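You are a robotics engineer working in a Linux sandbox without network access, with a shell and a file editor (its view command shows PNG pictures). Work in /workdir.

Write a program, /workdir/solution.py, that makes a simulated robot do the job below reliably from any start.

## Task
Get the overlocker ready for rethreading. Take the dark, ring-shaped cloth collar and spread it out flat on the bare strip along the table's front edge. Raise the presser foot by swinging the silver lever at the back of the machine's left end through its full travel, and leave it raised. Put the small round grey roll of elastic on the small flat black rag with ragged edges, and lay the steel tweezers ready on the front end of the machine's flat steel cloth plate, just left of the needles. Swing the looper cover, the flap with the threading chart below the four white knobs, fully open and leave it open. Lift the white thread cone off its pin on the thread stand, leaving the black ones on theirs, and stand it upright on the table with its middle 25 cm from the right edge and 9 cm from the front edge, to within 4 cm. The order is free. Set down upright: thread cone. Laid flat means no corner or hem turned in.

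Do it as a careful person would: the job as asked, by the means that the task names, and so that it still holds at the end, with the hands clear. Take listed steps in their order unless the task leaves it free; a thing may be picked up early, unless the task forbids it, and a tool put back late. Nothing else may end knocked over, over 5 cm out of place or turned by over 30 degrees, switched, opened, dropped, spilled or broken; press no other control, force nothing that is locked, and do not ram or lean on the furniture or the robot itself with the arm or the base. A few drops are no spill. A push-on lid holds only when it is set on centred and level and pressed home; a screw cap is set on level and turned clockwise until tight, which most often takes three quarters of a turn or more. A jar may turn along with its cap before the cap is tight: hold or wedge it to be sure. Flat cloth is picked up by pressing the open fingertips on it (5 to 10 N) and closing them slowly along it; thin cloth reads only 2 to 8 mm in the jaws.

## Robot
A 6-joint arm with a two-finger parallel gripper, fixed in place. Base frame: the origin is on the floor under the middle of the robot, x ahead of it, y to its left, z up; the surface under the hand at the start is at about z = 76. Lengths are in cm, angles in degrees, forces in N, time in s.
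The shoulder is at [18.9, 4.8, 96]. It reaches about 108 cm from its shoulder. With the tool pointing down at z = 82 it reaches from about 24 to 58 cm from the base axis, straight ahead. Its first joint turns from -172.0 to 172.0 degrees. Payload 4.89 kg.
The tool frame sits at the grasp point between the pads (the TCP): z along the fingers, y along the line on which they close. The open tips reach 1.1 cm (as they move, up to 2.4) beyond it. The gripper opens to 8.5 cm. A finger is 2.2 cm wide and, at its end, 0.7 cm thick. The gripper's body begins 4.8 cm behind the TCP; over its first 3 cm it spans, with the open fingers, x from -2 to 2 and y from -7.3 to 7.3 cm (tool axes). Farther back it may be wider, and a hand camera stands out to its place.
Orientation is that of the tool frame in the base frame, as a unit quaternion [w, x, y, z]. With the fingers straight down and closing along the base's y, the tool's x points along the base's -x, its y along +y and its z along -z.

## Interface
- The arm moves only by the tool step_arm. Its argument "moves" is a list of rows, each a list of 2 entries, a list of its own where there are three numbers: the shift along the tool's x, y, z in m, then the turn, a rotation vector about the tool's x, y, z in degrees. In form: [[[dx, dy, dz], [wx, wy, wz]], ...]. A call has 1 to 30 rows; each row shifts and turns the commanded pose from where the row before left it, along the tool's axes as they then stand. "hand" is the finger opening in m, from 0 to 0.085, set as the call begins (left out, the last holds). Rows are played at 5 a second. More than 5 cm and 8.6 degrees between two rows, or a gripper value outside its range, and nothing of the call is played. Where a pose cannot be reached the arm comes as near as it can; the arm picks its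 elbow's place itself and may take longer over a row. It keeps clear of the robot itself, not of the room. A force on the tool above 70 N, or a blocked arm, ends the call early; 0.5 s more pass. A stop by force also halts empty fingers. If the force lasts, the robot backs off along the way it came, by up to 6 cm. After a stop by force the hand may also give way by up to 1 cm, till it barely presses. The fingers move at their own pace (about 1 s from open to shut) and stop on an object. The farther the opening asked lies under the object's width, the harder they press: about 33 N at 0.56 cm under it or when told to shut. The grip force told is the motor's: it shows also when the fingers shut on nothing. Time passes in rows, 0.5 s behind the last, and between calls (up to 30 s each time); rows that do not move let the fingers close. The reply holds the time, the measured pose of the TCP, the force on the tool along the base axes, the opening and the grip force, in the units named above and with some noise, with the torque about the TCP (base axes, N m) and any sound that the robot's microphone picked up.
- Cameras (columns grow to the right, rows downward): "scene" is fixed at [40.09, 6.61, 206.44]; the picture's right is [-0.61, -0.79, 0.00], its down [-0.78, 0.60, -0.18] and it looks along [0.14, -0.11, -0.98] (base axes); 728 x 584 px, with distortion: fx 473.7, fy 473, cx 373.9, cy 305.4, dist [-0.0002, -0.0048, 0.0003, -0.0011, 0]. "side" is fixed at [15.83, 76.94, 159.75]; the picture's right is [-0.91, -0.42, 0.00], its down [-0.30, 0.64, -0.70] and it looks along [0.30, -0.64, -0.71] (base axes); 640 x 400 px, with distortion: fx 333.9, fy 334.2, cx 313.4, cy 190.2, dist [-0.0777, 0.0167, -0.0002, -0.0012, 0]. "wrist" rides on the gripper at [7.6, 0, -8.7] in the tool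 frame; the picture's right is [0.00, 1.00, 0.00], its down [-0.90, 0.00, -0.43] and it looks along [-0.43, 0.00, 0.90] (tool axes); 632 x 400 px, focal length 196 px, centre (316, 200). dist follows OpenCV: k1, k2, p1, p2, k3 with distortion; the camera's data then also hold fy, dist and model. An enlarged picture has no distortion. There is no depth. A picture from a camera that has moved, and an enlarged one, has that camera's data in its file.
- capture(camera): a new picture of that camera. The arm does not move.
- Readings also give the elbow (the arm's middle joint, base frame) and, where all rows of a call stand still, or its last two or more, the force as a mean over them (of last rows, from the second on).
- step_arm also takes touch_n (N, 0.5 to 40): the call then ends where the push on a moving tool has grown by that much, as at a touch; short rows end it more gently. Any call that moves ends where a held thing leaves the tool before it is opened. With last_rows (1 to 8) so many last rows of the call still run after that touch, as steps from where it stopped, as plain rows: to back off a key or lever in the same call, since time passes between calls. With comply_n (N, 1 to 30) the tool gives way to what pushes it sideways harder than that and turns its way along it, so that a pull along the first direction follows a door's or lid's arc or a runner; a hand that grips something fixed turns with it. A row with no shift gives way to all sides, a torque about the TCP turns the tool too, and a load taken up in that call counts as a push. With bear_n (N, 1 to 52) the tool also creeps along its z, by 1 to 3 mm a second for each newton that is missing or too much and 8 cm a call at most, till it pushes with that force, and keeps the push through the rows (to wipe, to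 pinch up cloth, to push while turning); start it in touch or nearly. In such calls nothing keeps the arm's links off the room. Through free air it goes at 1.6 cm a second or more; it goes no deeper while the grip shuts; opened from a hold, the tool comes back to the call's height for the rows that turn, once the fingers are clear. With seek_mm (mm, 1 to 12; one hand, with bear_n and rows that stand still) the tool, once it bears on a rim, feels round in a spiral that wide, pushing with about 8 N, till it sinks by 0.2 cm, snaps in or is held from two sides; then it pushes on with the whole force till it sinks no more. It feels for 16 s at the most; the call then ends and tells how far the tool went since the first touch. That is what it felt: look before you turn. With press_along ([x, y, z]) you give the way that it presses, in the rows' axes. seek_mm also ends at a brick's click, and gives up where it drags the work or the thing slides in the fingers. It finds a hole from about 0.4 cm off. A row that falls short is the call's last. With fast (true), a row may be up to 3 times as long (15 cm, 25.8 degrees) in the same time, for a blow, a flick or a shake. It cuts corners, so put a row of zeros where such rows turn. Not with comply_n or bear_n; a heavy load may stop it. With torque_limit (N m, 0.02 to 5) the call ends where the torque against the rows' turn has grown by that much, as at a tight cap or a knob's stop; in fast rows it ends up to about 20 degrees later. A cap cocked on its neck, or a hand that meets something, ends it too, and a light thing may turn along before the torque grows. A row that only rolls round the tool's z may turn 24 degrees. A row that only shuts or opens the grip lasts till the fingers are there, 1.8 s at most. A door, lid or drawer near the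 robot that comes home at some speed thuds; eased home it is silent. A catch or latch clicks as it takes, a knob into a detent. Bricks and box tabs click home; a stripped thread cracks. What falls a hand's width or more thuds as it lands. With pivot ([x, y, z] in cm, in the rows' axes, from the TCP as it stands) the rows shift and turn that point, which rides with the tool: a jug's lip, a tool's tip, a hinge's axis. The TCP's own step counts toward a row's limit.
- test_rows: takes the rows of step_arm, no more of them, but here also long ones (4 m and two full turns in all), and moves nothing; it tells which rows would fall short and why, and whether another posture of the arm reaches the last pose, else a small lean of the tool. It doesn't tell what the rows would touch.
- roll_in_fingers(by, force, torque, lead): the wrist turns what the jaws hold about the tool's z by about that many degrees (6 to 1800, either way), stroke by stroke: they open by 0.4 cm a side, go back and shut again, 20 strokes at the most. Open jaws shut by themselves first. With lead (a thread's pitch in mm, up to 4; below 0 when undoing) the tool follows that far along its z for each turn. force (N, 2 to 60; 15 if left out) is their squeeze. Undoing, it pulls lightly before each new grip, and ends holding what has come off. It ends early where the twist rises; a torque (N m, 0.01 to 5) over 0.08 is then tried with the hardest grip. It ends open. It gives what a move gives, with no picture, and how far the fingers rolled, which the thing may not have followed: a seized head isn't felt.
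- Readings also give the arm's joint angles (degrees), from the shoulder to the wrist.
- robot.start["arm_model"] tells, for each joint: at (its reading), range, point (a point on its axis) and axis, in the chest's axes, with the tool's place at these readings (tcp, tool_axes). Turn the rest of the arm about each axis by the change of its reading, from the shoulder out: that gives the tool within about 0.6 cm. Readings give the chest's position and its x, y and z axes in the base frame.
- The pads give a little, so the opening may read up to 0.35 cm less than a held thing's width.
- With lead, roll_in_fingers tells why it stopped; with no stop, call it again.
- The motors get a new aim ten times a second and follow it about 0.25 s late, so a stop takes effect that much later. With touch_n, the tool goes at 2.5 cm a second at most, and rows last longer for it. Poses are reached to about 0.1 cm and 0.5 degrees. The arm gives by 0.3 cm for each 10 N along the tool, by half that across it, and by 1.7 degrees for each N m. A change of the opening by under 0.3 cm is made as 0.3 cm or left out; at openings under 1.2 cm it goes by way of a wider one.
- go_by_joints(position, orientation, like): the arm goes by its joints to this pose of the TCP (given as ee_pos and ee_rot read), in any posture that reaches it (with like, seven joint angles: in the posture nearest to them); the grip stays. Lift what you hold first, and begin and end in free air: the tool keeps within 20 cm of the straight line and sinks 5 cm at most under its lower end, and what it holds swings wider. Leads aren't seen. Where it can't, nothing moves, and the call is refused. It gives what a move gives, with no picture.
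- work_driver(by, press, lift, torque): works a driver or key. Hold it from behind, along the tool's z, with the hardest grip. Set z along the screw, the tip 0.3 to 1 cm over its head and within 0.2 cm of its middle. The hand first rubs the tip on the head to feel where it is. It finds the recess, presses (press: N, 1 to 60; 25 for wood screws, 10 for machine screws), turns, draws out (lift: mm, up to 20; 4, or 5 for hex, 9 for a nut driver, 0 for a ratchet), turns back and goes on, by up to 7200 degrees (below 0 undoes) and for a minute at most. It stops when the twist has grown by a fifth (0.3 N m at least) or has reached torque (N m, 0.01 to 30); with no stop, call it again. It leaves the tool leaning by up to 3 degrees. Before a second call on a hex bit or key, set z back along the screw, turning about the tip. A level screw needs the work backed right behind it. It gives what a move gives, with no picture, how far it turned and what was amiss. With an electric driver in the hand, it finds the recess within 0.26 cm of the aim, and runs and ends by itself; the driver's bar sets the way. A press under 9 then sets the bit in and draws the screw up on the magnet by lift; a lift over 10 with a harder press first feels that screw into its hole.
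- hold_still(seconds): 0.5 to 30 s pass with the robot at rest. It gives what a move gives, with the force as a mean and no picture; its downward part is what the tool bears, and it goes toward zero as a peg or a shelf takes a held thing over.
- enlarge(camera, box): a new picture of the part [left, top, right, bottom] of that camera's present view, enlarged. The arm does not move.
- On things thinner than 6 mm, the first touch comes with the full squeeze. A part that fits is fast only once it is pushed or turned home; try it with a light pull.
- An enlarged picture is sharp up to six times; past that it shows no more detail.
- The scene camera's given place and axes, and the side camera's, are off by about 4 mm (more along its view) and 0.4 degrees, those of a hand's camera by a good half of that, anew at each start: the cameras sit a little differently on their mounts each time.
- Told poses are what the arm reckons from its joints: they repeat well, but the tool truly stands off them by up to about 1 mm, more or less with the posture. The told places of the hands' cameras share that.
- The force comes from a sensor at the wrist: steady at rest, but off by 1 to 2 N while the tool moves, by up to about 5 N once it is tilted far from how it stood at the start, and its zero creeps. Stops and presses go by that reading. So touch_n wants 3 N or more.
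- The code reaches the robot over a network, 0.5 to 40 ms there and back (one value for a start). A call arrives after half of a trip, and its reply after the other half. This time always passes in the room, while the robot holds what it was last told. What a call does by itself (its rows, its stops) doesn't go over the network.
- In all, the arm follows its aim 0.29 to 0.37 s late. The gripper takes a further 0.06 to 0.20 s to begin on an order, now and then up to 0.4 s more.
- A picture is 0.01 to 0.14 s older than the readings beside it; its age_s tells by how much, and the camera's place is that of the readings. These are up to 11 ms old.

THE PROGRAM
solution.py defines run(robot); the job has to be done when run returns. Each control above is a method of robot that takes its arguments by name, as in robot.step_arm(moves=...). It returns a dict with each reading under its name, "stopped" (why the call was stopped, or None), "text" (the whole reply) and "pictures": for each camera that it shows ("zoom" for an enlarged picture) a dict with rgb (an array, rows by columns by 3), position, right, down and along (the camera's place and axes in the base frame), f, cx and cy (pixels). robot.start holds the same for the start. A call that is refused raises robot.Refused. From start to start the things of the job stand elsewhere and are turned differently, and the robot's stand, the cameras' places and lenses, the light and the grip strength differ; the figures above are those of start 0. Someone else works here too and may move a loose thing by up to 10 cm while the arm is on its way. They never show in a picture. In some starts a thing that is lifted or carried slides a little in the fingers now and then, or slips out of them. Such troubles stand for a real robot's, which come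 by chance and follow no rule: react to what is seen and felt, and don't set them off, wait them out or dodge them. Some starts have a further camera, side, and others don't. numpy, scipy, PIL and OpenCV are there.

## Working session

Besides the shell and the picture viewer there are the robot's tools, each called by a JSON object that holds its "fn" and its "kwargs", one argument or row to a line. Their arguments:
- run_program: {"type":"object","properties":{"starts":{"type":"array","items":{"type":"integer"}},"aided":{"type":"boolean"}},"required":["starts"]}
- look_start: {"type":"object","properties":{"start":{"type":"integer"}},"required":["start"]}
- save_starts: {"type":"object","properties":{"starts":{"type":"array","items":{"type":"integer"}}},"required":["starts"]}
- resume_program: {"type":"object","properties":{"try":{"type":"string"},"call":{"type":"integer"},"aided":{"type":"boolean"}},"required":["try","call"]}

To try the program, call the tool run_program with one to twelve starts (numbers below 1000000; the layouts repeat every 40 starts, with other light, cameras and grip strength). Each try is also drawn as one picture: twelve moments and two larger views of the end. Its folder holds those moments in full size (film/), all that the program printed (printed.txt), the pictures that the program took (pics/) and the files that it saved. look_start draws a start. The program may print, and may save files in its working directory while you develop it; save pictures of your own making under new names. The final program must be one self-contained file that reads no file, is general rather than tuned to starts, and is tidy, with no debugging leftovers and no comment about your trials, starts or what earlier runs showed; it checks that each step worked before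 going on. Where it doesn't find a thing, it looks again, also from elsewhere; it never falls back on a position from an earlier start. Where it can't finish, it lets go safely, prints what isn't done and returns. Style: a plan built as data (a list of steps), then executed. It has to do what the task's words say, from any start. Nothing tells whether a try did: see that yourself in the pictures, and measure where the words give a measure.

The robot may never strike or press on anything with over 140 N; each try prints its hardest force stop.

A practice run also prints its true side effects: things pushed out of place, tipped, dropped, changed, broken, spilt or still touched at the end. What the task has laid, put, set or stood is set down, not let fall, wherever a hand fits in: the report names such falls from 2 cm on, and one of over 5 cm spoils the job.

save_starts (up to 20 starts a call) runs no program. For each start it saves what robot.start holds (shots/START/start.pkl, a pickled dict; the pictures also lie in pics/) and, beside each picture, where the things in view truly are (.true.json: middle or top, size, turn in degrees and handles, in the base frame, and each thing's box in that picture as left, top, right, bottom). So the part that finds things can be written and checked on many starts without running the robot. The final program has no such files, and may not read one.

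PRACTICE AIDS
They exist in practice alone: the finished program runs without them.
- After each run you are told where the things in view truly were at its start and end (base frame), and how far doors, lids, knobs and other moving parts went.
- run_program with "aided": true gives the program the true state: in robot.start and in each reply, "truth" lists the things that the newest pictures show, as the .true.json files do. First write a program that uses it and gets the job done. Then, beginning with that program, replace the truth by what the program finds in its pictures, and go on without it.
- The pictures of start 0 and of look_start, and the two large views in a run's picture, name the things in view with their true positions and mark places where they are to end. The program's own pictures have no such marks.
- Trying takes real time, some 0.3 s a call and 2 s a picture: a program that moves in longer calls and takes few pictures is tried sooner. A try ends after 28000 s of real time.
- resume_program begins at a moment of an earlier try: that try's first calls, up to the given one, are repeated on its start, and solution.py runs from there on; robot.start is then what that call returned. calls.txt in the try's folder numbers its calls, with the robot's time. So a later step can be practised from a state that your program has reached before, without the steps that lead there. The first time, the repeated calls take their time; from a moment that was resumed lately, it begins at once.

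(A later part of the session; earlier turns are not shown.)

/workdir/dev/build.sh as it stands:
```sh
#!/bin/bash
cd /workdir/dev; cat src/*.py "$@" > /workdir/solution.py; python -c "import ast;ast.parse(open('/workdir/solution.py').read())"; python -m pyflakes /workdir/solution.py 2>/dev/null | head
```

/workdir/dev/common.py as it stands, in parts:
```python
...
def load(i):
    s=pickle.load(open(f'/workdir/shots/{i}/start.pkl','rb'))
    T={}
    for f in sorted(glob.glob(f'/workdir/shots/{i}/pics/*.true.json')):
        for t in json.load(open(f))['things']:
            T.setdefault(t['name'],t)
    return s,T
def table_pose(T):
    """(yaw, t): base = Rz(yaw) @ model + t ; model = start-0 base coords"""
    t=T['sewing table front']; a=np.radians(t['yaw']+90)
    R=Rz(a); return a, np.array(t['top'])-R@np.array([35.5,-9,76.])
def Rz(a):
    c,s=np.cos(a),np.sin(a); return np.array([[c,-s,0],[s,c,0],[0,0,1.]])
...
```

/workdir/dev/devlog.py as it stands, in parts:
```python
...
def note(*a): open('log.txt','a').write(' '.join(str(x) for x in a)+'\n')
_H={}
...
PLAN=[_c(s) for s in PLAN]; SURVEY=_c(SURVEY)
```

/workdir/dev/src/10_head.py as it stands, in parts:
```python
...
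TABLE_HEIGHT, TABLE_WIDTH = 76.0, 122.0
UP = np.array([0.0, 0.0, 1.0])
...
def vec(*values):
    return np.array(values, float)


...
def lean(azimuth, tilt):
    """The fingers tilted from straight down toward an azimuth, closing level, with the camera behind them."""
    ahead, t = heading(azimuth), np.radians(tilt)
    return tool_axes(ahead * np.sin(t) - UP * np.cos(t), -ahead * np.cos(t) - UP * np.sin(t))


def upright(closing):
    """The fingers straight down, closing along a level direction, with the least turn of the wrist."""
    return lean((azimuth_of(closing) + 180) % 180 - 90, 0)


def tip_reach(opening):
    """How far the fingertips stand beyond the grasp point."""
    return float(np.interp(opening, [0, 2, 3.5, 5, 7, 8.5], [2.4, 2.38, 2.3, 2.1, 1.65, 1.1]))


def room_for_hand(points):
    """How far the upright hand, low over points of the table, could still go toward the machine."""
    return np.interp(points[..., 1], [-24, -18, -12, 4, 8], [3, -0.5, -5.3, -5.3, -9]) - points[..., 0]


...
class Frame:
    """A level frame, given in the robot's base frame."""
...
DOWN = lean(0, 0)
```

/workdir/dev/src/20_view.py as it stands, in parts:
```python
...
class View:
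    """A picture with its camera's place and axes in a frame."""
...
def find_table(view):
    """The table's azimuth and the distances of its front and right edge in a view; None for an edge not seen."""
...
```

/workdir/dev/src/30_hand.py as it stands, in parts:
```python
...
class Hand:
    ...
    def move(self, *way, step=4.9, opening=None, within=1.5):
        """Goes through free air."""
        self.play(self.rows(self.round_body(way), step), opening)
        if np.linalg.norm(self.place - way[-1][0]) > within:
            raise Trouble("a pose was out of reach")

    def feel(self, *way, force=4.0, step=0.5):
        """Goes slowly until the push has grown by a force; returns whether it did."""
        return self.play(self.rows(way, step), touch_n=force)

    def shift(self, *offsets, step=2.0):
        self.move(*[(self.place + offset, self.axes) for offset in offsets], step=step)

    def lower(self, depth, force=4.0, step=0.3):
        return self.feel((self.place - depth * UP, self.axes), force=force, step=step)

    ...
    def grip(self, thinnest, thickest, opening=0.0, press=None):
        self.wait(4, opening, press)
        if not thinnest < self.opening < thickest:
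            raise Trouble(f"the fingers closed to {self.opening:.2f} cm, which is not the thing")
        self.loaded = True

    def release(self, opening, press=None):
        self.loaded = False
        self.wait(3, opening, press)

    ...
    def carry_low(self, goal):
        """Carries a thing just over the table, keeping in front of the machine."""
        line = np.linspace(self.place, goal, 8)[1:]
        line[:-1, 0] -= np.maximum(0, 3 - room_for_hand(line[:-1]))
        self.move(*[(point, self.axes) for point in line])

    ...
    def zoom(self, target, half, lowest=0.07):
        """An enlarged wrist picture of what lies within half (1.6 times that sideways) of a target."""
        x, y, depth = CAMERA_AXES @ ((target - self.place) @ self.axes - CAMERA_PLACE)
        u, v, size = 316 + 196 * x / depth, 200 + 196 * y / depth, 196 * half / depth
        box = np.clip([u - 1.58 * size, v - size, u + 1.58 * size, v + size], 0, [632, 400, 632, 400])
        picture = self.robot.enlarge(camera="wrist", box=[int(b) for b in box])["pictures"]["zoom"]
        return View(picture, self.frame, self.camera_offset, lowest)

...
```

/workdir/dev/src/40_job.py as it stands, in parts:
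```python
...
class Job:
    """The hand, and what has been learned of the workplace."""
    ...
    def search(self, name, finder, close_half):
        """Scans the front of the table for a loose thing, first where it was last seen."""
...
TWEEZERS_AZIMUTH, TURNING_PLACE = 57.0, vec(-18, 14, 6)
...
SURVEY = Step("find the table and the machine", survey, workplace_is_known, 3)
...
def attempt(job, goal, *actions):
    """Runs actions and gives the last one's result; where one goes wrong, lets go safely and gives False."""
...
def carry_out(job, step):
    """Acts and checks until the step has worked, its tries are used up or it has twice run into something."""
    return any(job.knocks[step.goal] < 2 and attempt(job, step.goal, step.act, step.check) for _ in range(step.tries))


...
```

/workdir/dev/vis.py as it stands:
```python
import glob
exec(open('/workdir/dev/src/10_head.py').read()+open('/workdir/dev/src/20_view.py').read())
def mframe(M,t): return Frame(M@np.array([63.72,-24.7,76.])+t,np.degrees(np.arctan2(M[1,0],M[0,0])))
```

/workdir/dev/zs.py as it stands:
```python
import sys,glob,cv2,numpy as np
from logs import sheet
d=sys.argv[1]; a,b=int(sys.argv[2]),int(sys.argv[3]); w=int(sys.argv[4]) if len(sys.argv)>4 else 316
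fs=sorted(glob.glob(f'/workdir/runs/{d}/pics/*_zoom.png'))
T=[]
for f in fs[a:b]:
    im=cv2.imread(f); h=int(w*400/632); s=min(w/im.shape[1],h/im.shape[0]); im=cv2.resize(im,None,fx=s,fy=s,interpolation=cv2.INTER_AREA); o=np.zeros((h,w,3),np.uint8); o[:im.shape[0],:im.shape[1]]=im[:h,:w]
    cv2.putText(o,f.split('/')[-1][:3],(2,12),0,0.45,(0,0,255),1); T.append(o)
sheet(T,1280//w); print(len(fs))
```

```bash
cd /workdir/dev; cat > t_tab3.py <<'E'
from vis import *
from common import load,table_pose,Rz
import os
E=[]
for s in sorted(map(int,os.listdir('/workdir/shots'))):
    S,T=load(s)
    if 'sewing table front' not in T: print(s,'no truth'); continue
    A,t=table_pose(T)
    a,f,r=find_table(View(S['pictures']['scene'],Frame(TABLE_HEIGHT*UP)))
    if f is None or r is None: print(s,a,f,r); continue
    g=(Rz(np.radians(a))@[f+9,r+25,76]-t)@Rz(A)-[31,-45.1,76]
    if np.abs(g).max()>2.5: print(s,g,a,f,r)
    if np.abs(g).max()<5: E.append(g[:2])
E=np.array(E); print(len(E),E.mean(0),E.std(0),np.sort(np.linalg.norm(E,axis=1))[-6:])
E
python t_tab3.py; python zs.py 048_start414 8 32
```

```text
9 -0.24999999999999933 21.3499999999914 None
30 -0.049999999999999156 22.04999999999136 None
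33 0.15000000000000102 22.549999999991332 None
36 8.881784197001252e-16 21.849999999991372 None
37 0.05000000000000093 21.949999999991366 None
412 [ -0.15 -89.25   0.  ] 8.881784197001252e-16 21.849999999991372 -129.35000000000002
46 [0.01635144 0.69442341] [0.5087812  0.73621811] [1.82513298 1.86032965 1.86890799 1.89740685 2.25055549 2.42383432]
65
```

View /workdir/dev/m.png

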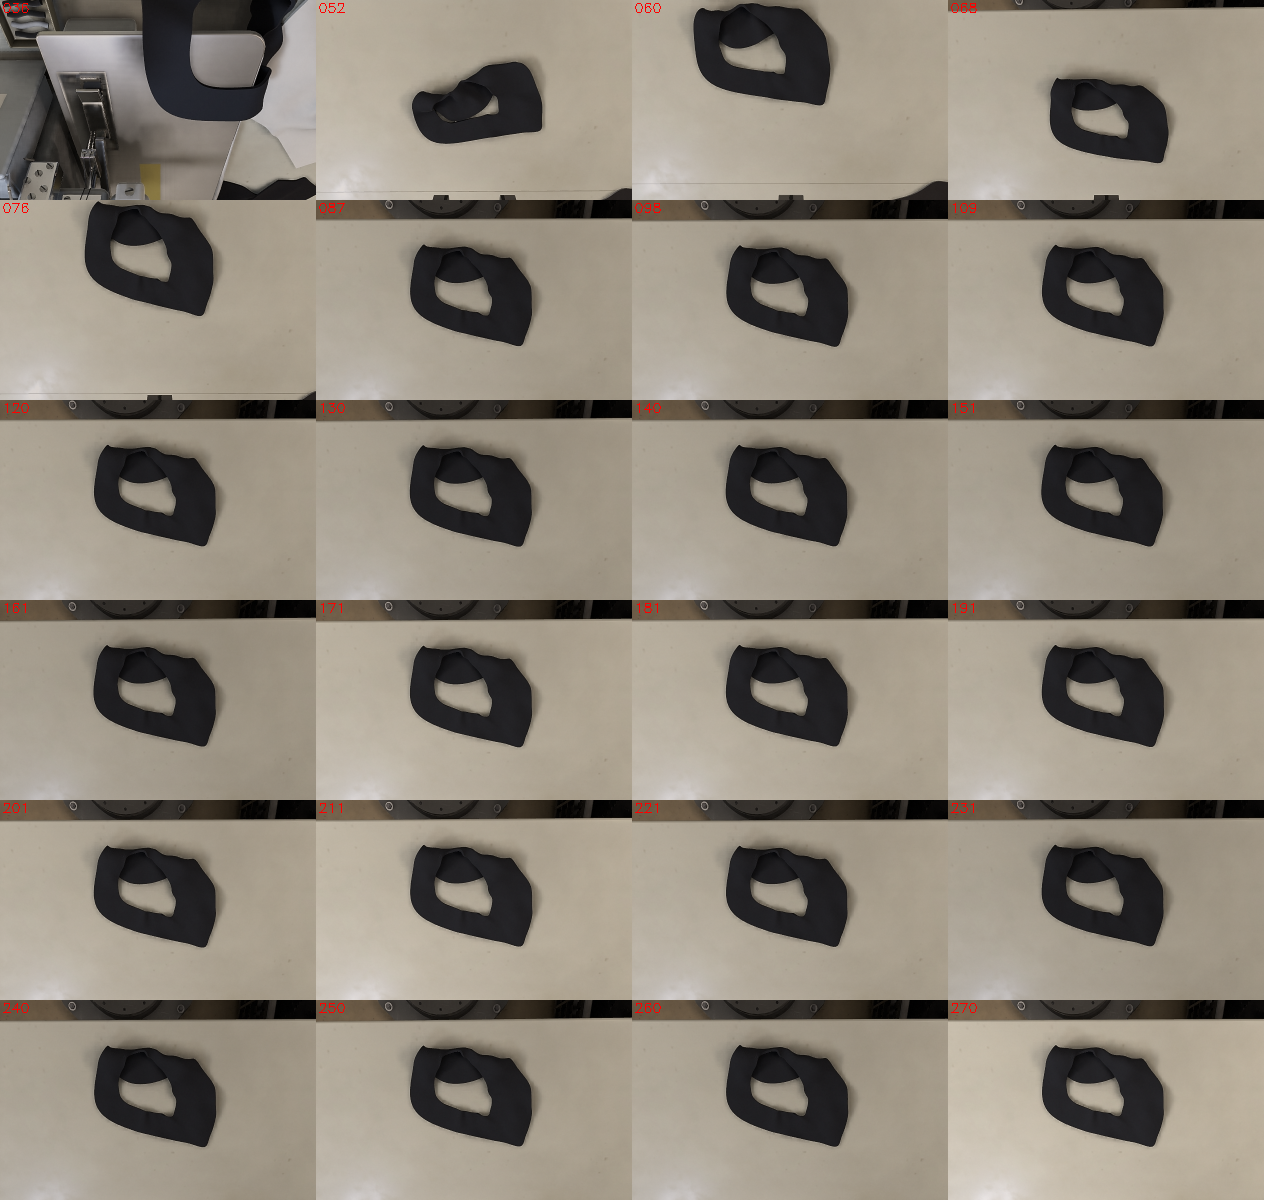

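```bash
cd /workdir/runs; sed -n 56,86p 048_start414/calls.txt | tr '\n' ';'; cd ../dev; cat > h13.py <<'E'

def run(robot):
    print(robot.start['text'][:900])
E
./build.sh h13.py; cat kin.py | head -80
```

```text
56 95.6 s step_arm;57 96.7 s step_arm;58 99.8 s step_arm;59 99.8 s enlarge;60 102.0 s step_arm;61 103.5 s step_arm;62 104.6 s step_arm;63 106.3 s step_arm;64 106.4 s test_rows;65 110.7 s step_arm;66 112.8 s step_arm;67 114.5 s step_arm;68 114.5 s enlarge;69 116.7 s step_arm;70 118.2 s step_arm;71 119.3 s step_arm;72 121.2 s step_arm;73 121.3 s test_rows;74 125.6 s step_arm;75 127.7 s step_arm;76 129.4 s step_arm;77 129.4 s enlarge;78 131.7 s step_arm;79 133.6 s step_arm;80 134.7 s step_arm;81 136.4 s step_arm;82 136.5 s test_rows;83 140.8 s step_arm;84 142.9 s step_arm;85 144.6 s step_arm;86 144.6 s enlarge;import numpy as np
from scipy.spatial.transform import Rotation as Rot
from common import *
from lib0 import frame, unit, DOWN
# UR5e in base frame; joints (j1,j2,j3,j4,j5,j6) degrees as in the readings (third entry dropped)
def rot(a,t):
    a=np.asarray(a,float); K=np.array([[0,-a[2],a[1]],[a[2],0,-a[0]],[-a[1],a[0],0]]); return np.eye(3)+np.sin(t)*K+(1-np.cos(t))*K@K
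LIM=np.array([[-170,170],[-95,112],[2,164],[-66,273],[-170,170],[-175,175]],float)
def fk(q):
    q=np.radians(q); o=np.array([6,0,96.]); f=np.array([np.cos(q[0]),np.sin(q[0]),0]); l=np.array([-f[1],f[0],0]); up=np.array([0,0,1.])
    d=lambda a: f*np.sin(a)+up*np.cos(a)
    sh=o+13.8*l; e0=sh+42.5*d(q[1]); e=e0-13.1*l; w1=e+39.2*d(q[1]+q[2]); w2=w1+12.7*l
    a=q[1]+q[2]-q[3]+np.pi/2; ax=d(a); wc=w2+10*ax
    z=l*np.cos(q[4])+d(a+np.pi/2)*np.sin(q[4])
    return dict(o=o,sh=sh,e0=e0,e=e,w1=w1,w2=w2,wc=wc,z=z,ax=ax,l=l,tcp=wc+24.2*z)
def ik(p,R,wrist=1):
    z=R[:,2]; wc=np.asarray(p,float)-24.2*z-[6,0,96]
    r=np.hypot(wc[0],wc[1])
    if r<13.5: return None
    q1=np.arctan2(wc[1],wc[0])-np.arcsin(13.4/r); f=np.array([np.cos(q1),np.sin(q1),0]); l=np.array([-f[1],f[0],0])
    q5=wrist*np.arccos(np.clip(z@l,-1,1)); ax=wrist*np.cross(z,l); 
    n=np.linalg.norm(ax)
    if n<1e-6: return None
    ax/=n
    w=wc-10*ax; u,v=w@f,w[2]; D=np.hypot(u,v)
    c=(D*D-42.5**2-39.2**2)/(2*42.5*39.2)
    if abs(c)>1: return None
    q3=np.arccos(c); q2=np.arctan2(u,v)-np.arctan2(39.2*np.sin(q3),42.5+39.2*c)
    a=np.arctan2(ax@f,ax[2]); q4=q2+q3-a+np.pi/2
    q4=(np.degrees(q4)+76.5)%360-76.5
    x0=-ax; q6=np.arctan2(np.cross(x0,R[:,0])@z,x0@R[:,0])
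    return np.array([np.degrees(q1),np.degrees(q2),np.degrees(q3),q4,np.degrees(q5),np.degrees(q6)])
def seg(a,b,r,n=None):
    n=n or int(np.linalg.norm(b-a)/2)+2
    return np.c_[np.linspace(a,b,n),np.full(n,r)]
def arm_spheres(q):
    k=fk(q); l=k['l']
    return dict(upper=seg(k['sh'],k['e0'],5.6),elbow=seg(k['e0']+2*l,k['e'],6.2),fore=seg(k['e'],k['w1'],4.4),
      w1=seg(k['w1']-2*l,k['w2'],4.6),w2=seg(k['w2']-2.5*k['ax'],k['wc'],4.6),w3=seg(k['wc']-2.5*k['z'],k['wc']+9*k['z'],4.6))
def hand_spheres(p,R,op=8.5):
    S=[]
    for z in (-13,-11): S.append([0,0,z,4.0])
    for y in (-2,0,2): S+= [[0,y,-8.5,3.0]]
    h=op/2
    for s in (-1,1):
        S+=[[0,s*(2.9+h*.55),-7,2.0],[0,s*(2.5+h*.65),-5,2.0],[0,s*(h+1.5),-3,1.5]]
    for y in (-3,0,3): S+=[[8.0,y,-10,1.9]]
    S+=[[5,0,-11.5,1.8]]
    S=np.array(S,float); S[:,:3]=S[:,:3]@R.T+p
    return S
BOX=dict(table=[22,120,-70,52,70,76],body=[68.7,82.5,-40,-14,76,99.3],head=[68.7,82.5,-14,-7.8,87.5,99.3],nub=[68,70,-9.5,-7.5,88,90.5],
  plate=[61.5,86,-14.5,0,76,82.5],knobs=[64,69,-31,-18.4,92.2,95.2],guide=[66,69,-34,-13,96.5,99],cover=[66.3,69,-30.6,-15.6,78,89.5],
  orange=[89,106,-24,-3,76,85],wheel=[71,79,-43.5,-40,83,91],lampbase=[74,80,-38,-30,99,101.5],lever=[82,84,-9,-1.8,94.3,95.7],foot=[65,80,-12.8,-10.5,82,84.5])
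CAP=dict(lamp=([68.2,-15,108.6],[62.8,-10.5,108.6],2.4),neck=([69.2,-16,108.5],[75,-24,107],0.8),neck2=([75,-24,107],[77,-31,101],0.8),screw=([75.8,-11,99],[75.8,-11,102],0.8),
  rod=([72,-48.4,115],[84,-43.8,115],0.5),block=([84.6,-41.5,116],[84.6,-41.5,117],2),rod2=([85,-40,115],[91,-27,115],0.5),
  cone=([78.2,-57.4,94],[78.2,-57.4,103],2.3),pin=([78.2,-57.4,94],[78.2,-57.4,106.8],0.3),
  cone2=([93,-56,94],[93,-56,104],2.3),pole=([98,-48,76],[98,-48,140],1.2))
CYL=dict(dish=(78.2,-57.4,6.3,90.5,92.3),dish2=(93,-56,6.3,90.5,92.3))
def clear(S,skip=()):
    P,r=S[:,:3],S[:,3]; best=(99,None)
    for n,b in BOX.items():
        if n in skip: continue
        d=np.linalg.norm(np.maximum(0,np.maximum(np.array(b[0::2])-P,P-np.array(b[1::2]))),axis=1)-r; best=min(best,(d.min(),n))
    for n,(a,b,rr) in CAP.items():
        if n in skip: continue
        a=np.array(a,float);b=np.array(b,float); t=np.clip((P-a)@(b-a)/((b-a)@(b-a)),0,1)
        d=np.linalg.norm(P-a-t[:,None]*(b-a),axis=1)-r-rr; best=min(best,(d.min(),n))
    for n,(x,y,rr,z0,z1) in CYL.items():
        if n in skip: continue
        d=np.hypot(np.maximum(0,np.hypot(P[:,0]-x,P[:,1]-y)-rr),np.maximum(0,np.maximum(z0-P[:,2],P[:,2]-z1)))-r; best=min(best,(d.min(),n))
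    return best
LAY=sorted(set((round(float(table_pose(load(i)[1])[0]),4),*np.round(table_pose(load(i)[1])[1][:2],1).tolist()) for i in range(40)))
def check(lay,p,R,op=8.5,skip=(),wrist=1):
    a,tx,ty=lay; M=Rz(a); t=np.array([tx,ty,0]); q=ik(M@np.asarray(p,float)+t,M@R,wrist)
    if q is None: return None,(-99,'reach'),None
    lim=np.min(np.minimum(q-LIM[:,0],LIM[:,1]-q))
    best=(99,'')
    for n,S in arm_spheres(q).items():
        S=S.copy(); S[:,:3]=(S[:,:3]-t)@M; d,o=clear(S,[s for s in skip if s!='table']); best=min(best,(round(float(d),1),n+'-'+o))
    d,o=clear(hand_spheres(np.asarray(p,float),R,op),skip)
```

{"fn": "resume_program", "kwargs": {
  "try": "048_start414",
  "call": 70
}}

```text
start 414: the program ran to its end; ended at 118 s after 0 calls; force stops 0; side effects: none; picture: runs/055_start414/film.png
truly, at the start (base frame, cm): collar middle [63.3, -11.9, 80.2], its own corners [[61.8, -9.3, 76.1], [60.1, -16.4, 77.1], [66.8, -16.6, 82.6], [68.8, -7.5, 76.3]], 67% lying open; sewing table front top [35.5, -19.0, 76.0], turned -90.0 degrees; foot lifter lever middle [83.0, -15.2, 95.0], turned to -0.0 degrees (shut 0.0, open 40.0); elastic roll middle [47.8, -37.3, 76.6], turned -84.0 degrees; rag middle [60.3, -57.3, 76.2], its own corners [[58.2, -48.6, 76.1], [55.4, -63.9, 76.2], [66.0, -64.8, 76.1], [64.4, -50.1, 76.1]], 100% lying open; tweezers middle [57.2, -37.4, 76.4], turned -82.0 degrees; cloth plate top [66.0, -17.0, 82.5], turned -90.0 degrees; looper cover middle [66.7, -33.3, 84.5], turned to -0.0 degrees (shut 0.0, open 80.0); part-used thread cone middle [78.2, -67.4, 98.4], turned -30.0 degrees
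truly, at the end (base frame, cm): collar middle [29.9, 9.7, 76.5], its own corners [[28.0, 16.8, 76.1], [28.2, 6.1, 76.1], [31.4, 2.8, 76.1], [37.1, 17.1, 76.1]], 100% lying open; sewing table front top [35.5, -19.0, 76.0], turned -90.0 degrees; foot lifter lever middle [83.0, -15.2, 95.0], turned to -0.0 degrees (shut 0.0, open 40.0); elastic roll middle [60.6, -57.2, 76.7], turned -84.0 degrees; rag middle [60.3, -57.5, 76.1], its own corners [[58.2, -48.8, 76.1], [55.4, -64.1, 76.2], [66.0, -65.0, 76.1], [64.4, -50.3, 76.1]], 100% lying open; tweezers middle [57.2, -37.4, 76.4], turned -82.0 degrees; cloth plate top [66.0, -17.0, 82.5], turned -90.0 degrees; looper cover middle [66.7, -33.3, 84.5], turned to -0.0 degrees (shut 0.0, open 80.0); part-used thread cone middle [78.2, -67.4, 98.4], turned -30.0 degrees; shirt front piece middle [66.5, 8.0, 76.3], its own corners [[54.1, 19.9, 76.3], [57.5, -3.2, 76.3], [83.1, 1.8, 76.1], [72.7, 17.2, 76.5]], 100% lying open; trimmings tray middle [63.4, -26.8, 76.6], turned -90.0 degrees
truly, parts that move: foot lifter lever turns from 0 (shut) to 40 (open) degrees: -0 at the start, -0 to -0 on the way, -0 at the end; looper cover turns from 0 (shut) to 80 (open) degrees: -0 at the start, -0 to -0 on the way, -0 at the end; lower looper tension knob turns from -120 (shut) to 120 (open) degrees: 0 at the start, 0 to 0 on the way, 0 at the end; upper looper tension knob turns from -120 (shut) to 120 (open) degrees: 0 at the start, 0 to 0 on the way, 0 at the end; lamp head turns from -50 (shut) to 50 (open) degrees: 0 at the start, 0 to 0 on the way, 0 at the end; right needle tension knob turns from -120 (shut) to 120 (open) degrees: 0 at the start, 0 to 0 on the way, 0 at the end; needle bar slides from 0 (shut) to 20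 (open) mm: 0 at the start, 0 to 0 on the way, 0 at the end; left needle tension knob turns from -120 (shut) to 120 (open) degrees: 0 at the start, 0 to 0 on the way, 0 at the end
clock: 118.2
ee_pos: [31.97, 4.6, 79.69]
ee_rot: [-0.004, -0.277, 0.961, 0.001]
force: [-0.7, 0.3, 0.4]
moment: [-0.04, -0.1, 0.03]
opening: 2.41
grasp_force: 0.2
joint angles: [-20.3, -8.8, 0.0, 159.1, 149.9, 90.2, -52.5]
elbow: [0.1, 2.9, 138.0]
out of reach, approached as far as the arm can: row 4 (row 4: the arm would meet the robot's body; short by 0.3 cm and 0.0 degrees)
joints allow a turn about the tool's z of: [220.0, -120.0]
chest position: [0.01, 0.02, 96.0]
chest axes: [[1.0, 0.0, 0.0], [0.0, 1.0, 0.0], [0.0, 0.0, 1.0]]
```

```bash
cd /workdir/dev; python zs.py 048_start406 60 80
```

```text
80
```

View /workdir/dev/m.png

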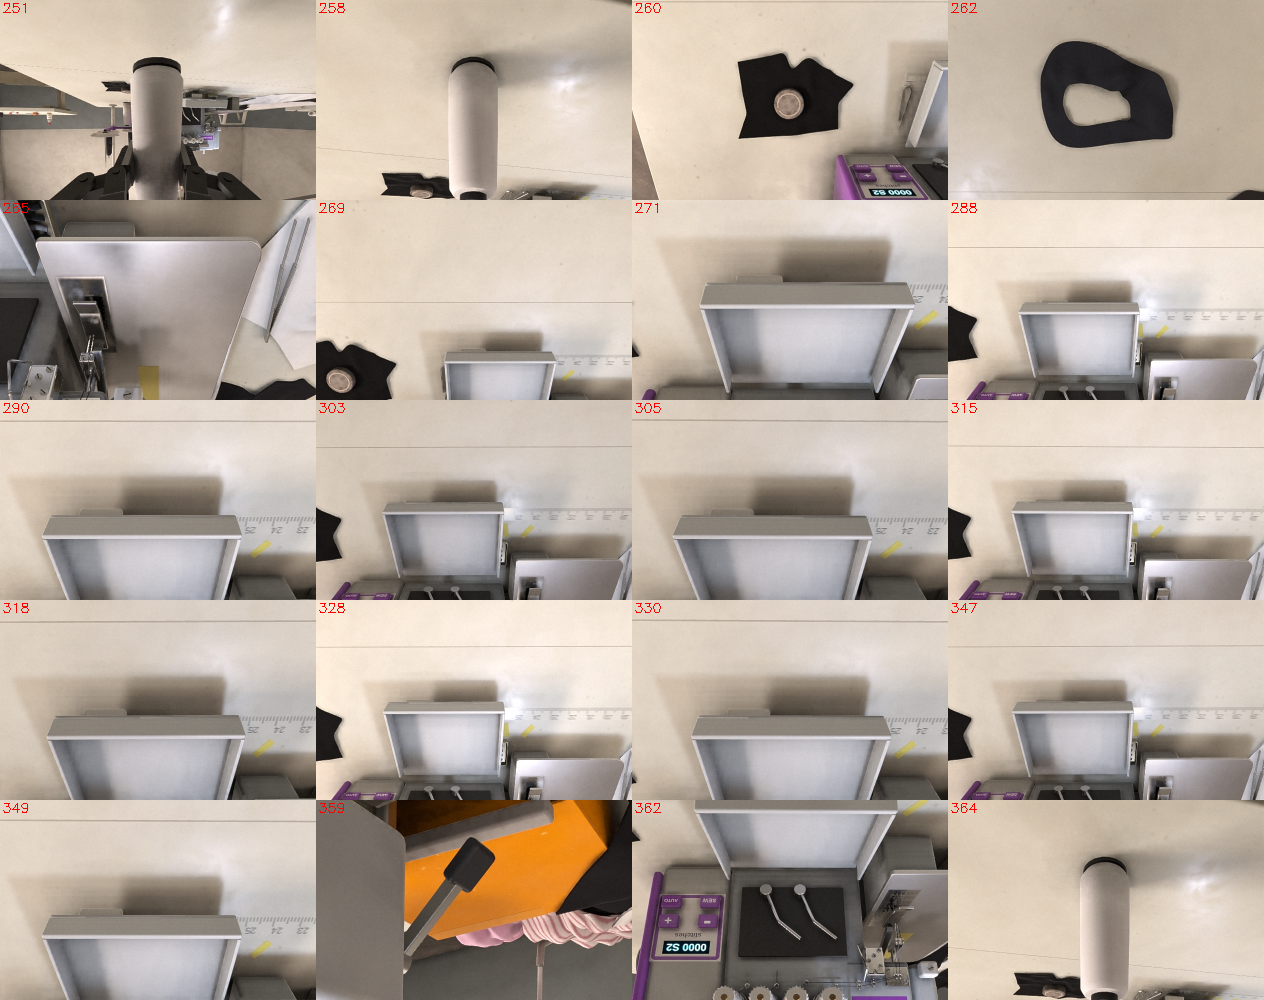

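```bash
cd /workdir/dev; cp -r src src_old6; cat > h14.py <<'E'

def run(robot):
    job=Job(robot); carry_out(job,SURVEY); hand=job.hand
    rng=np.random.default_rng(int(abs(robot.start['ee_pos'][0])*100))
    carry_out(job,PLAN[0])
    for k,offset in enumerate([4.7,0,-4.5,5.6,-5.6,2.5,-2.5,4.7,-4.5]):
        def act(job):
            (middle, heel), view = job.search("tweezers", find_tweezers, 9)
            axes=upright(np.cross(UP,heel)); opening=2.2
            at = middle + offset * heel + (tip_reach(opening) + 0.17) * UP
            hand.move((at + 5 * UP, axes), (at + 2.5 * UP, axes), opening=opening)
            hand.feel((at, axes), step=0.4); hand.grip(0.05,1.3)
            hand.shift(3.5 * UP, vec(min(0, room_for_hand(hand.place) - 8), 0, 3.5), step=1.5)
            hand.carry_low(TURNING_PLACE); hand.move((TURNING_PLACE,DOWN))
            hand.zoom(hand.place+hand.axes@vec(6,0,2),6,lowest=np.inf)
            note('HELD #%d'%_H['n'],offset*float(heel@axes[:,0]),float(heel@axes[:,0]),hand.opening)
            ax=lean(rng.choice([-120,120,100,-100]),0)
            hand.move((vec(-18,8,6),ax)); hand.lower(4); hand.release(2.2); hand.shift(4*UP); job.seen['tweezers']=vec(-18,8,0)
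        attempt(job,'t',act)
E
./build.sh devlog.py h14.py
```

```text
(no output)
```

{"fn": "run_program", "kwargs": {
  "starts": [406,439,414,403,435]
}}

```text
start 406: the program ran to its end; ended at 304 s after 175 calls; force stops 0; side effects: none; picture: runs/056_start406/film.png
truly, at the start (base frame, cm): collar middle [68.3, -6.9, 80.2], its own corners [[66.8, -4.3, 76.1], [65.1, -11.4, 77.1], [71.8, -11.6, 82.6], [73.8, -2.5, 76.3]], 67% lying open; sewing table front top [40.5, -14.0, 76.0], turned -90.0 degrees; foot lifter lever middle [88.0, -10.2, 95.0], turned to -0.0 degrees (shut 0.0, open 40.0); elastic roll middle [48.2, -33.4, 76.6], turned -60.0 degrees; rag middle [65.3, -52.3, 76.2], its own corners [[63.2, -43.6, 76.1], [60.4, -58.9, 76.2], [71.0, -59.8, 76.1], [69.4, -45.1, 76.1]], 100% lying open; tweezers middle [62.2, -32.4, 76.4], turned -82.0 degrees; cloth plate top [71.0, -12.0, 82.5], turned -90.0 degrees; looper cover middle [71.7, -28.3, 84.5], turned to -0.0 degrees (shut 0.0, open 80.0); part-used thread cone middle [83.2, -62.4, 98.4], turned -30.0 degrees; lamp head middle [70.2, -17.2, 108.6], turned to 0.0 degrees (shut -50.0, open 50.0)
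truly, at the end (base frame, cm): collar middle [68.3, -6.9, 80.2], its own corners [[66.8, -4.3, 76.1], [65.1, -11.4, 77.1], [71.8, -11.6, 82.6], [73.8, -2.5, 76.3]], 67% lying open; sewing table front top [40.5, -14.0, 76.0], turned -90.0 degrees; foot lifter lever middle [88.0, -10.2, 95.0], turned to -0.0 degrees (shut 0.0, open 40.0); elastic roll middle [65.5, -52.2, 76.7], turned -61.0 degrees; rag middle [65.3, -52.5, 76.1], its own corners [[63.2, -43.9, 76.1], [60.3, -59.1, 76.2], [71.0, -60.1, 76.1], [69.5, -45.4, 76.1]], 100% lying open; tweezers middle [53.1, -18.3, 76.4], turned -120.0 degrees; cloth plate top [71.0, -12.0, 82.5], turned -90.0 degrees; looper cover middle [71.7, -28.3, 84.5], turned to -0.0 degrees (shut 0.0, open 80.0); part-used thread cone middle [83.2, -62.4, 98.4], turned -30.0 degrees; tweezers arm middle [52.7, -17.8, 76.4], turned to -0.0 degrees (shut 0.0, open 4.0); cloth trimming middle [67.2, -21.8, 76.6]; cloth trimming middle [68.0, -21.8, 76.6]; taped pin magnet middle [65.8, -30.5, 76.8], turned -96.0 degrees; trimmings tray middle [68.4, -21.8, 76.6], turned -90.0 degrees; cloth trimming middle [68.8, -21.8, 76.6]; cloth trimming middle [69.6, -21.8, 76.6]
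truly, parts that move: foot lifter lever turns from 0 (shut) to 40 (open) degrees: -0 at the start, -0 to -0 on the way, -0 at the end; looper cover turns from 0 (shut) to 80 (open) degrees: -0 at the start, -0 to -0 on the way, -0 at the end; lamp head turns from -50 (shut) to 50 (open) degrees: 0 at the start, 0 to 0 on the way, 0 at the end; needle bar slides from 0 (shut) to 20 (open) mm: 0 at the start, 0 to 0 on the way, 0 at the end; left needle tension knob turns from -120 (shut) to 120 (open) degrees: 0 at the start, 0 to 0 on the way, 0 at the end; right needle tension knob turns from -120 (shut) to 120 (open) degrees: 0 at the start, 0 to 0 on the way, 0 at the end; upper looper tension knob turns from -120 (shut) to 120 (open) degrees: 0 at the start, 0 to 0 on the way, 0 at the end; lower looper tension knob turns from -120 (shut) to 120 (open) degrees: 0 at the start, 0 to 0 on the way, 0 at the end
put the roll of elastic on the rag: Trouble('the fingers closed to 0.00 cm, which is not the thing')

start 439: the program ran to its end; ended at 267 s after 156 calls; force stops 0; side effects: none; picture: runs/056_start439/film.png
truly, at the start (base frame, cm): collar middle [68.3, -6.9, 80.2], its own corners [[66.8, -4.3, 76.1], [65.1, -11.4, 77.1], [71.8, -11.6, 82.6], [73.8, -2.5, 76.3]], 67% lying open; sewing table front top [40.5, -14.0, 76.0], turned -90.0 degrees; foot lifter lever middle [88.0, -10.2, 95.0], turned to -0.0 degrees (shut 0.0, open 40.0); elastic roll middle [49.8, -31.0, 76.6], turned 97.0 degrees; rag middle [65.3, -52.3, 76.2], its own corners [[63.2, -43.6, 76.1], [60.4, -58.9, 76.2], [71.0, -59.8, 76.1], [69.4, -45.1, 76.1]], 100% lying open; tweezers middle [62.2, -32.4, 76.4], turned -82.0 degrees; cloth plate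 top [71.0, -12.0, 82.5], turned -90.0 degrees; looper cover middle [71.7, -28.3, 84.5], turned to -0.0 degrees (shut 0.0, open 80.0); part-used thread cone middle [83.2, -62.4, 98.4], turned -30.0 degrees; lamp head middle [70.2, -17.2, 108.6], turned to 0.0 degrees (shut -50.0, open 50.0); left needle tension knob middle [70.8, -24.9, 93.7], turned to 0.0 degrees (shut -120.0, open 120.0); lamp neck middle [79.7, -28.2, 105.2], turned to 0.0 degrees (shut -25.0, open 70.0); right needle tension knob middle [70.8, -28.1, 93.7], turned to 0.0 degrees (shut -120.0, open 120.0); upper looper tension knob middle [70.8, -31.3, 93.7], turned to 0.0 degrees (shut -120.0, open 120.0); lower looper tension knob middle [70.8, -34.5, 93.7], turned to 0.0 degrees (shut -120.0, open 120.0); foot pressure screw middle [80.8, -16.0, 100.6], turned to 0.0 degrees (shut -180.0, open 180.0)
truly, at the end (base frame, cm): collar middle [68.3, -6.9, 80.2], its own corners [[66.8, -4.3, 76.1], [65.1, -11.4, 77.1], [71.8, -11.6, 82.6], [73.8, -2.5, 76.3]], 67% lying open; sewing table front top [40.5, -14.0, 76.0], turned -90.0 degrees; foot lifter lever middle [88.0, -10.2, 95.0], turned to -0.0 degrees (shut 0.0, open 40.0); elastic roll middle [65.4, -52.2, 76.7], turned 99.0 degrees; rag middle [65.3, -52.3, 76.1], its own corners [[63.2, -43.6, 76.1], [60.3, -58.9, 76.2], [71.0, -59.8, 76.1], [69.4, -45.1, 76.1]], 100% lying open; tweezers middle [51.2, -26.2, 76.4], turned 100.0 degrees; cloth plate top [71.0, -12.0, 82.5], turned -90.0 degrees; looper cover middle [71.7, -28.3, 84.5], turned to -0.0 degrees (shut 0.0, open 80.0); part-used thread cone middle [83.2, -62.4, 98.4], turned -30.0 degrees; tweezers arm middle [51.8, -26.3, 76.4], turned to -0.0 degrees (shut 0.0, open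 4.0); cloth trimming middle [67.2, -21.8, 76.6]; cloth trimming middle [68.0, -21.8, 76.6]; taped pin magnet middle [65.8, -30.5, 76.8], turned -96.0 degrees; trimmings tray middle [68.4, -21.8, 76.6], turned -90.0 degrees; cloth trimming middle [68.8, -21.8, 76.6]; cloth trimming middle [69.6, -21.8, 76.6]
truly, parts that move: foot lifter lever turns from 0 (shut) to 40 (open) degrees: -0 at the start, -0 to -0 on the way, -0 at the end; looper cover turns from 0 (shut) to 80 (open) degrees: -0 at the start, -0 to -0 on the way, -0 at the end; lamp head turns from -50 (shut) to 50 (open) degrees: 0 at the start, 0 to 0 on the way, 0 at the end; left needle tension knob turns from -120 (shut) to 120 (open) degrees: 0 at the start, 0 to 0 on the way, 0 at the end; lamp neck turns from -25 (shut) to 70 (open) degrees: 0 at the start, 0 to 0 on the way, 0 at the end; right needle tension knob turns from -120 (shut) to 120 (open) degrees: 0 at the start, 0 to 0 on the way, 0 at the end; upper looper tension knob turns from -120 (shut) to 120 (open) degrees: 0 at the start, 0 to 0 on the way, 0 at the end; lower looper tension knob turns from -120 (shut) to 120 (open) degrees: 0 at the start, 0 to 0 on the way, 0 at the end
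t: Trouble('the fingers closed to 0.00 cm, which is not the thing')
t: Trouble('stopped in row 3: the held thing left the tool; the commanded pose is now the measured one')

start 414: the program ran to its end; ended at 306 s after 175 calls; force stops 0; side effects: none; picture: runs/056_start414/film.png
truly, at the start (base frame, cm): collar middle [63.3, -11.9, 80.2], its own corners [[61.8, -9.3, 76.1], [60.1, -16.4, 77.1], [66.8, -16.6, 82.6], [68.8, -7.5, 76.3]], 67% lying open; sewing table front top [35.5, -19.0, 76.0], turned -90.0 degrees; foot lifter lever middle [83.0, -15.2, 95.0], turned to -0.0 degrees (shut 0.0, open 40.0); elastic roll middle [47.8, -37.3, 76.6], turned -84.0 degrees; rag middle [60.3, -57.3, 76.2], its own corners [[58.2, -48.6, 76.1], [55.4, -63.9, 76.2], [66.0, -64.8, 76.1], [64.4, -50.1, 76.1]], 100% lying open; tweezers middle [57.2, -37.4, 76.4], turned -82.0 degrees; cloth plate top [66.0, -17.0, 82.5], turned -90.0 degrees; looper cover middle [66.7, -33.3, 84.5], turned to -0.0 degrees (shut 0.0, open 80.0); part-used thread cone middle [78.2, -67.4, 98.4], turned -30.0 degrees
truly, at the end (base frame, cm): collar middle [63.3, -11.9, 80.2], its own corners [[61.8, -9.3, 76.1], [60.1, -16.4, 77.1], [66.8, -16.6, 82.6], [68.8, -7.5, 76.3]], 67% lying open; sewing table front top [35.5, -19.0, 76.0], turned -90.0 degrees; foot lifter lever middle [83.0, -15.2, 95.0], turned to -0.0 degrees (shut 0.0, open 40.0); elastic roll middle [60.5, -57.3, 76.7], turned -93.0 degrees; rag middle [60.2, -57.5, 76.1], its own corners [[58.2, -48.8, 76.1], [55.3, -64.1, 76.1], [65.9, -65.1, 76.1], [64.4, -50.3, 76.1]], 100% lying open; tweezers middle [46.6, -31.0, 76.2], turned -80.0 degrees; cloth plate top [66.0, -17.0,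 82.5], turned -90.0 degrees; looper cover middle [66.7, -33.3, 84.5], turned to -0.0 degrees (shut 0.0, open 80.0); part-used thread cone middle [78.2, -67.4, 98.4], turned -30.0 degrees; tweezers arm middle [46.5, -30.8, 76.8], turned to -0.0 degrees (shut 0.0, open 4.0); cloth trimming middle [62.2, -26.8, 76.6]; cloth trimming middle [63.0, -26.8, 76.6]; taped pin magnet middle [60.8, -35.5, 76.8], turned -96.0 degrees; trimmings tray middle [63.4, -26.8, 76.6], turned -90.0 degrees; cloth trimming middle [63.8, -26.8, 76.6]; cloth trimming middle [64.6, -26.8, 76.6]
truly, parts that move: foot lifter lever turns from 0 (shut) to 40 (open) degrees: -0 at the start, -0 to -0 on the way, -0 at the end; looper cover turns from 0 (shut) to 80 (open) degrees: -0 at the start, -0 to -0 on the way, -0 at the end; lower looper tension knob turns from -120 (shut) to 120 (open) degrees: 0 at the start, 0 to 0 on the way, 0 at the end; upper looper tension knob turns from -120 (shut) to 120 (open) degrees: 0 at the start, 0 to 0 on the way, 0 at the end; lamp head turns from -50 (shut) to 50 (open) degrees: 0 at the start, 0 to 0 on the way, 0 at the end; right needle tension knob turns from -120 (shut) to 120 (open) degrees: 0 at the start, 0 to 0 on the way, 0 at the end; needle bar slides from 0 (shut) to 20 (open) mm: 0 at the start, 0 to 0 on the way, 0 at the end; left needle tension knob turns from -120 (shut) to 120 (open) degrees: 0 at the start, 0 to 0 on the way, 0 at the end
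put the roll of elastic on the rag: Trouble('the fingers closed to 0.00 cm, which is not the thing')
t: Trouble('stopped in row 7: the held thing left the tool; the commanded pose is now the measured one')
t: Trouble('stopped in row 9: the held thing left the tool; the commanded pose is now the measured one')

start 403: the program ran to its end; ended at 278 s after 163 calls; force stops 0; side effects: none; picture: runs/056_start403/film.png
truly, at the start (base frame, cm): collar middle [53.1, 36.4, 80.2], its own corners [[50.2, 37.2, 76.1], [54.1, 30.9, 77.1], [59.0, 35.6, 82.6], [54.0, 43.4, 76.3]], 67% lying open; sewing table front top [38.5, 11.7, 76.0], turned -45.0 degrees; foot lifter lever middle [69.4, 48.0, 95.0], turned to -0.0 degrees (shut 0.0, open 40.0); elastic roll middle [59.7, -2.7, 76.6], turned -62.0 degrees; rag middle [83.1, 2.1, 76.2], its own corners [[75.5, 6.8, 76.1], [84.3, -6.0, 76.2], [92.5, 0.8, 76.1], [81.0, 10.2, 76.1]], 100% lying open; tweezers middle [61.1, 7.3, 76.4], turned 121.0 degrees; cloth plate top [58.7, 34.7, 82.5], turned -45.0 degrees; looper cover middle [70.7, 23.6, 84.5], turned to -0.0 degrees (shut 0.0, open 80.0); part-used thread cone middle [103.0, 7.7, 98.4], turned 15.0 degrees; lamp head middle [61.8, 30.4, 108.6], turned to 0.0 degrees (shut -50.0, open 50.0); foot pressure screw middle [68.4, 38.8, 100.6], turned to 0.0 degrees (shut -180.0, open 180.0); left needle tension knob middle [67.6, 25.4, 93.7], turned to 0.0 degrees (shut -120.0, open 120.0); lamp neck middle [76.2, 29.4, 105.2], turned to 0.0 degrees (shut -25.0, open 70.0); right needle tension knob middle [69.9, 23.1, 93.7], turned to 0.0 degrees (shut -120.0, open 120.0); upper looper tension knob middle [72.2, 20.9, 93.7], turned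 to 0.0 degrees (shut -120.0, open 120.0); needle bar middle [64.1, 33.6, 87.6], slid to 0.0 (shut 0.0, open 2.0)
truly, at the end (base frame, cm): collar middle [53.1, 36.4, 80.2], its own corners [[50.2, 37.2, 76.1], [54.1, 30.9, 77.1], [59.0, 35.6, 82.6], [54.0, 43.4, 76.3]], 67% lying open; sewing table front top [38.5, 11.7, 76.0], turned -45.0 degrees; foot lifter lever middle [69.4, 48.0, 95.0], turned to -0.0 degrees (shut 0.0, open 40.0); elastic roll middle [83.2, 2.3, 76.7], turned -62.0 degrees; rag middle [83.3, 1.4, 76.1], its own corners [[75.7, 6.2, 76.1], [84.4, -6.7, 76.1], [92.6, 0.1, 76.1], [81.2, 9.5, 76.1]], 100% lying open; tweezers middle [54.7, 11.0, 76.7], turned -35.0 degrees; cloth plate top [58.7, 34.7, 82.5], turned -45.0 degrees; looper cover middle [70.7, 23.6, 84.5], turned to -0.0 degrees (shut 0.0, open 80.0); part-used thread cone middle [103.0, 7.7, 98.4], turned 15.0 degrees; tweezers arm middle [54.6, 11.1, 76.1], turned to -0.0 degrees (shut 0.0, open 4.0); cloth trimming middle [62.9, 25.1, 76.6]; cloth trimming middle [63.5, 25.6, 76.6]; taped pin magnet middle [68.1, 17.9, 76.8], turned -51.0 degrees; trimmings tray middle [63.8, 25.9, 76.6], turned -45.0 degrees; cloth trimming middle [64.1, 26.2, 76.6]; cloth trimming middle [64.6, 26.7, 76.6]
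truly, parts that move: foot lifter lever turns from 0 (shut) to 40 (open) degrees: -0 at the start, -0 to -0 on the way, -0 at the end; looper cover turns from 0 (shut) to 80 (open) degrees: -0 at the start, -0 to -0 on the way, -0 at the end; lamp head turns from -50 (shut) to 50 (open) degrees: 0 at the start, 0 to 0 on the way, 0 at the end; foot pressure screw turns from -180 (shut) to 180 (open) degrees: 0 at the start, 0 to 0 on the way, 0 at the end; left needle tension knob turns from -120 (shut) to 120 (open) degrees: 0 at the start, 0 to 0 on the way, 0 at the end; lamp neck turns from -25 (shut) to 70 (open) degrees: 0 at the start, 0 to 0 on the way, 0 at the end; right needle tension knob turns from -120 (shut) to 120 (open) degrees: 0 at the start, 0 to 0 on the way, 0 at the end; upper looper tension knob turns from -120 (shut) to 120 (open) degrees: 0 at the start, 0 to 0 on the way, 0 at the end
t: Trouble('stopped in row 12: the held thing left the tool; the commanded pose is now the measured one')
t: Trouble('stopped in row 3: the held thing left the tool; the commanded pose is now the measured one')
t: Trouble('stopped in row 6: the held thing left the tool; the commanded pose is now the measured one')

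start 435: the program ran to its end; ended at 274 s after 160 calls; force stops 0; side effects: none; picture: runs/056_start435/film.png
truly, at the start (base frame, cm): collar middle [63.3, -21.9, 80.2], its own corners [[61.8, -19.3, 76.1], [60.1, -26.4, 77.1], [66.8, -26.6, 82.6], [68.8, -17.5, 76.3]], 67% lying open; sewing table front top [35.5, -29.0, 76.0], turned -90.0 degrees; foot lifter lever middle [83.0, -25.2, 95.0], turned to -0.0 degrees (shut 0.0, open 40.0); elastic roll middle [43.7, -49.5, 76.6], turned -17.0 degrees; rag middle [60.3, -67.3, 76.2], its own corners [[58.2, -58.6, 76.1], [55.4, -73.9, 76.2], [66.0, -74.8, 76.1], [64.4, -60.1, 76.1]], 100% lying open; tweezers middle [52.9, -51.6, 76.4], turned -117.0 degrees; cloth plate top [66.0, -27.0, 82.5], turned -90.0 degrees; looper cover middle [66.7, -43.3, 84.5], turned to -0.0 degrees (shut 0.0, open 80.0); part-used thread cone middle [78.2, -77.4, 98.4], turned -30.0 degrees; lamp head middle [65.2, -32.2, 108.6], turned to 0.0 degrees (shut -50.0, open 50.0); foot pressure screw middle [75.8, -31.0, 100.6], turned to 0.0 degrees (shut -180.0, open 180.0); left needle tension knob middle [65.8, -39.9, 93.7], turned to 0.0 degrees (shut -120.0, open 120.0); lamp neck middle [74.7, -43.2, 105.2], turned to 0.0 degrees (shut -25.0, open 70.0); right needle tension knob middle [65.8, -43.1, 93.7], turned to 0.0 degrees (shut -120.0, open 120.0); needle bar middle [69.1, -31.6, 87.6], slid to 0.0 (shut 0.0, open 2.0); oil plug middle [77.4, -40.5, 99.6], turned -90.0 degrees
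truly, at the end (base frame, cm): collar middle [63.3, -21.9, 80.2], its own corners [[61.8, -19.3, 76.1], [60.1, -26.4, 77.1], [66.8, -26.6, 82.6], [68.8, -17.5, 76.3]], 67% lying open; sewing table front top [35.5, -29.0, 76.0], turned -90.0 degrees; foot lifter lever middle [83.0, -25.2, 95.0], turned to -0.0 degrees (shut 0.0, open 40.0); elastic roll middle [60.6, -67.3, 76.7], turned -17.0 degrees; rag middle [60.2, -67.3, 76.1], its own corners [[58.2, -58.6, 76.1], [55.3, -73.9, 76.2], [65.9, -74.9, 76.1], [64.4, -60.1, 76.1]], 100% lying open; tweezers middle [47.6, -40.6, 76.4], turned 118.0 degrees; cloth plate top [66.0, -27.0, 82.5], turned -90.0 degrees; looper cover middle [66.7, -43.3, 84.5], turned to -0.0 degrees (shut 0.0, open 80.0); part-used thread cone middle [78.2, -77.4, 98.4], turned -30.0 degrees; tweezers arm middle [48.2, -40.5, 76.4], turned to -0.0 degrees (shut 0.0, open 4.0); cloth trimming middle [62.2, -36.8, 76.6]; cloth trimming middle [63.0, -36.8, 76.6]; taped pin magnet middle [60.8, -45.5, 76.8], turned -96.0 degrees; trimmings tray middle [63.4, -36.8, 76.6], turned -90.0 degrees; cloth trimming middle [63.8, -36.8, 76.6]; cloth trimming middle [64.6, -36.8, 76.6]
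truly, parts that move: foot lifter lever turns from 0 (shut) to 40 (open) degrees: -0 at the start, -0 to -0 on the way, -0 at the end; looper cover turns from 0 (shut) to 80 (open) degrees: -0 at the start, -0 to -0 on the way, -0 at the end; lamp head turns from -50 (shut) to 50 (open) degrees: 0 at the start, 0 to 0 on the way, 0 at the end; foot pressure screw turns from -180 (shut) to 180 (open) degrees: 0 at the start, 0 to 0 on the way, 0 at the end; left needle tension knob turns from -120 (shut) to 120 (open) degrees: 0 at the start, 0 to 0 on the way, 0 at the end; lamp neck turns from -25 (shut) to 70 (open) degrees: 0 at the start, 0 to 0 on the way, 0 at the end; right needle tension knob turns from -120 (shut) to 120 (open) degrees: 0 at the start, 0 to 0 on the way, 0 at the end; needle bar slides from 0 (shut) to 20 (open) mm: 0 at the start, 0 to 0 on the way, 0 at the end
t: Trouble('stopped in row 6: the held thing left the tool; the commanded pose is now the measured one')
```

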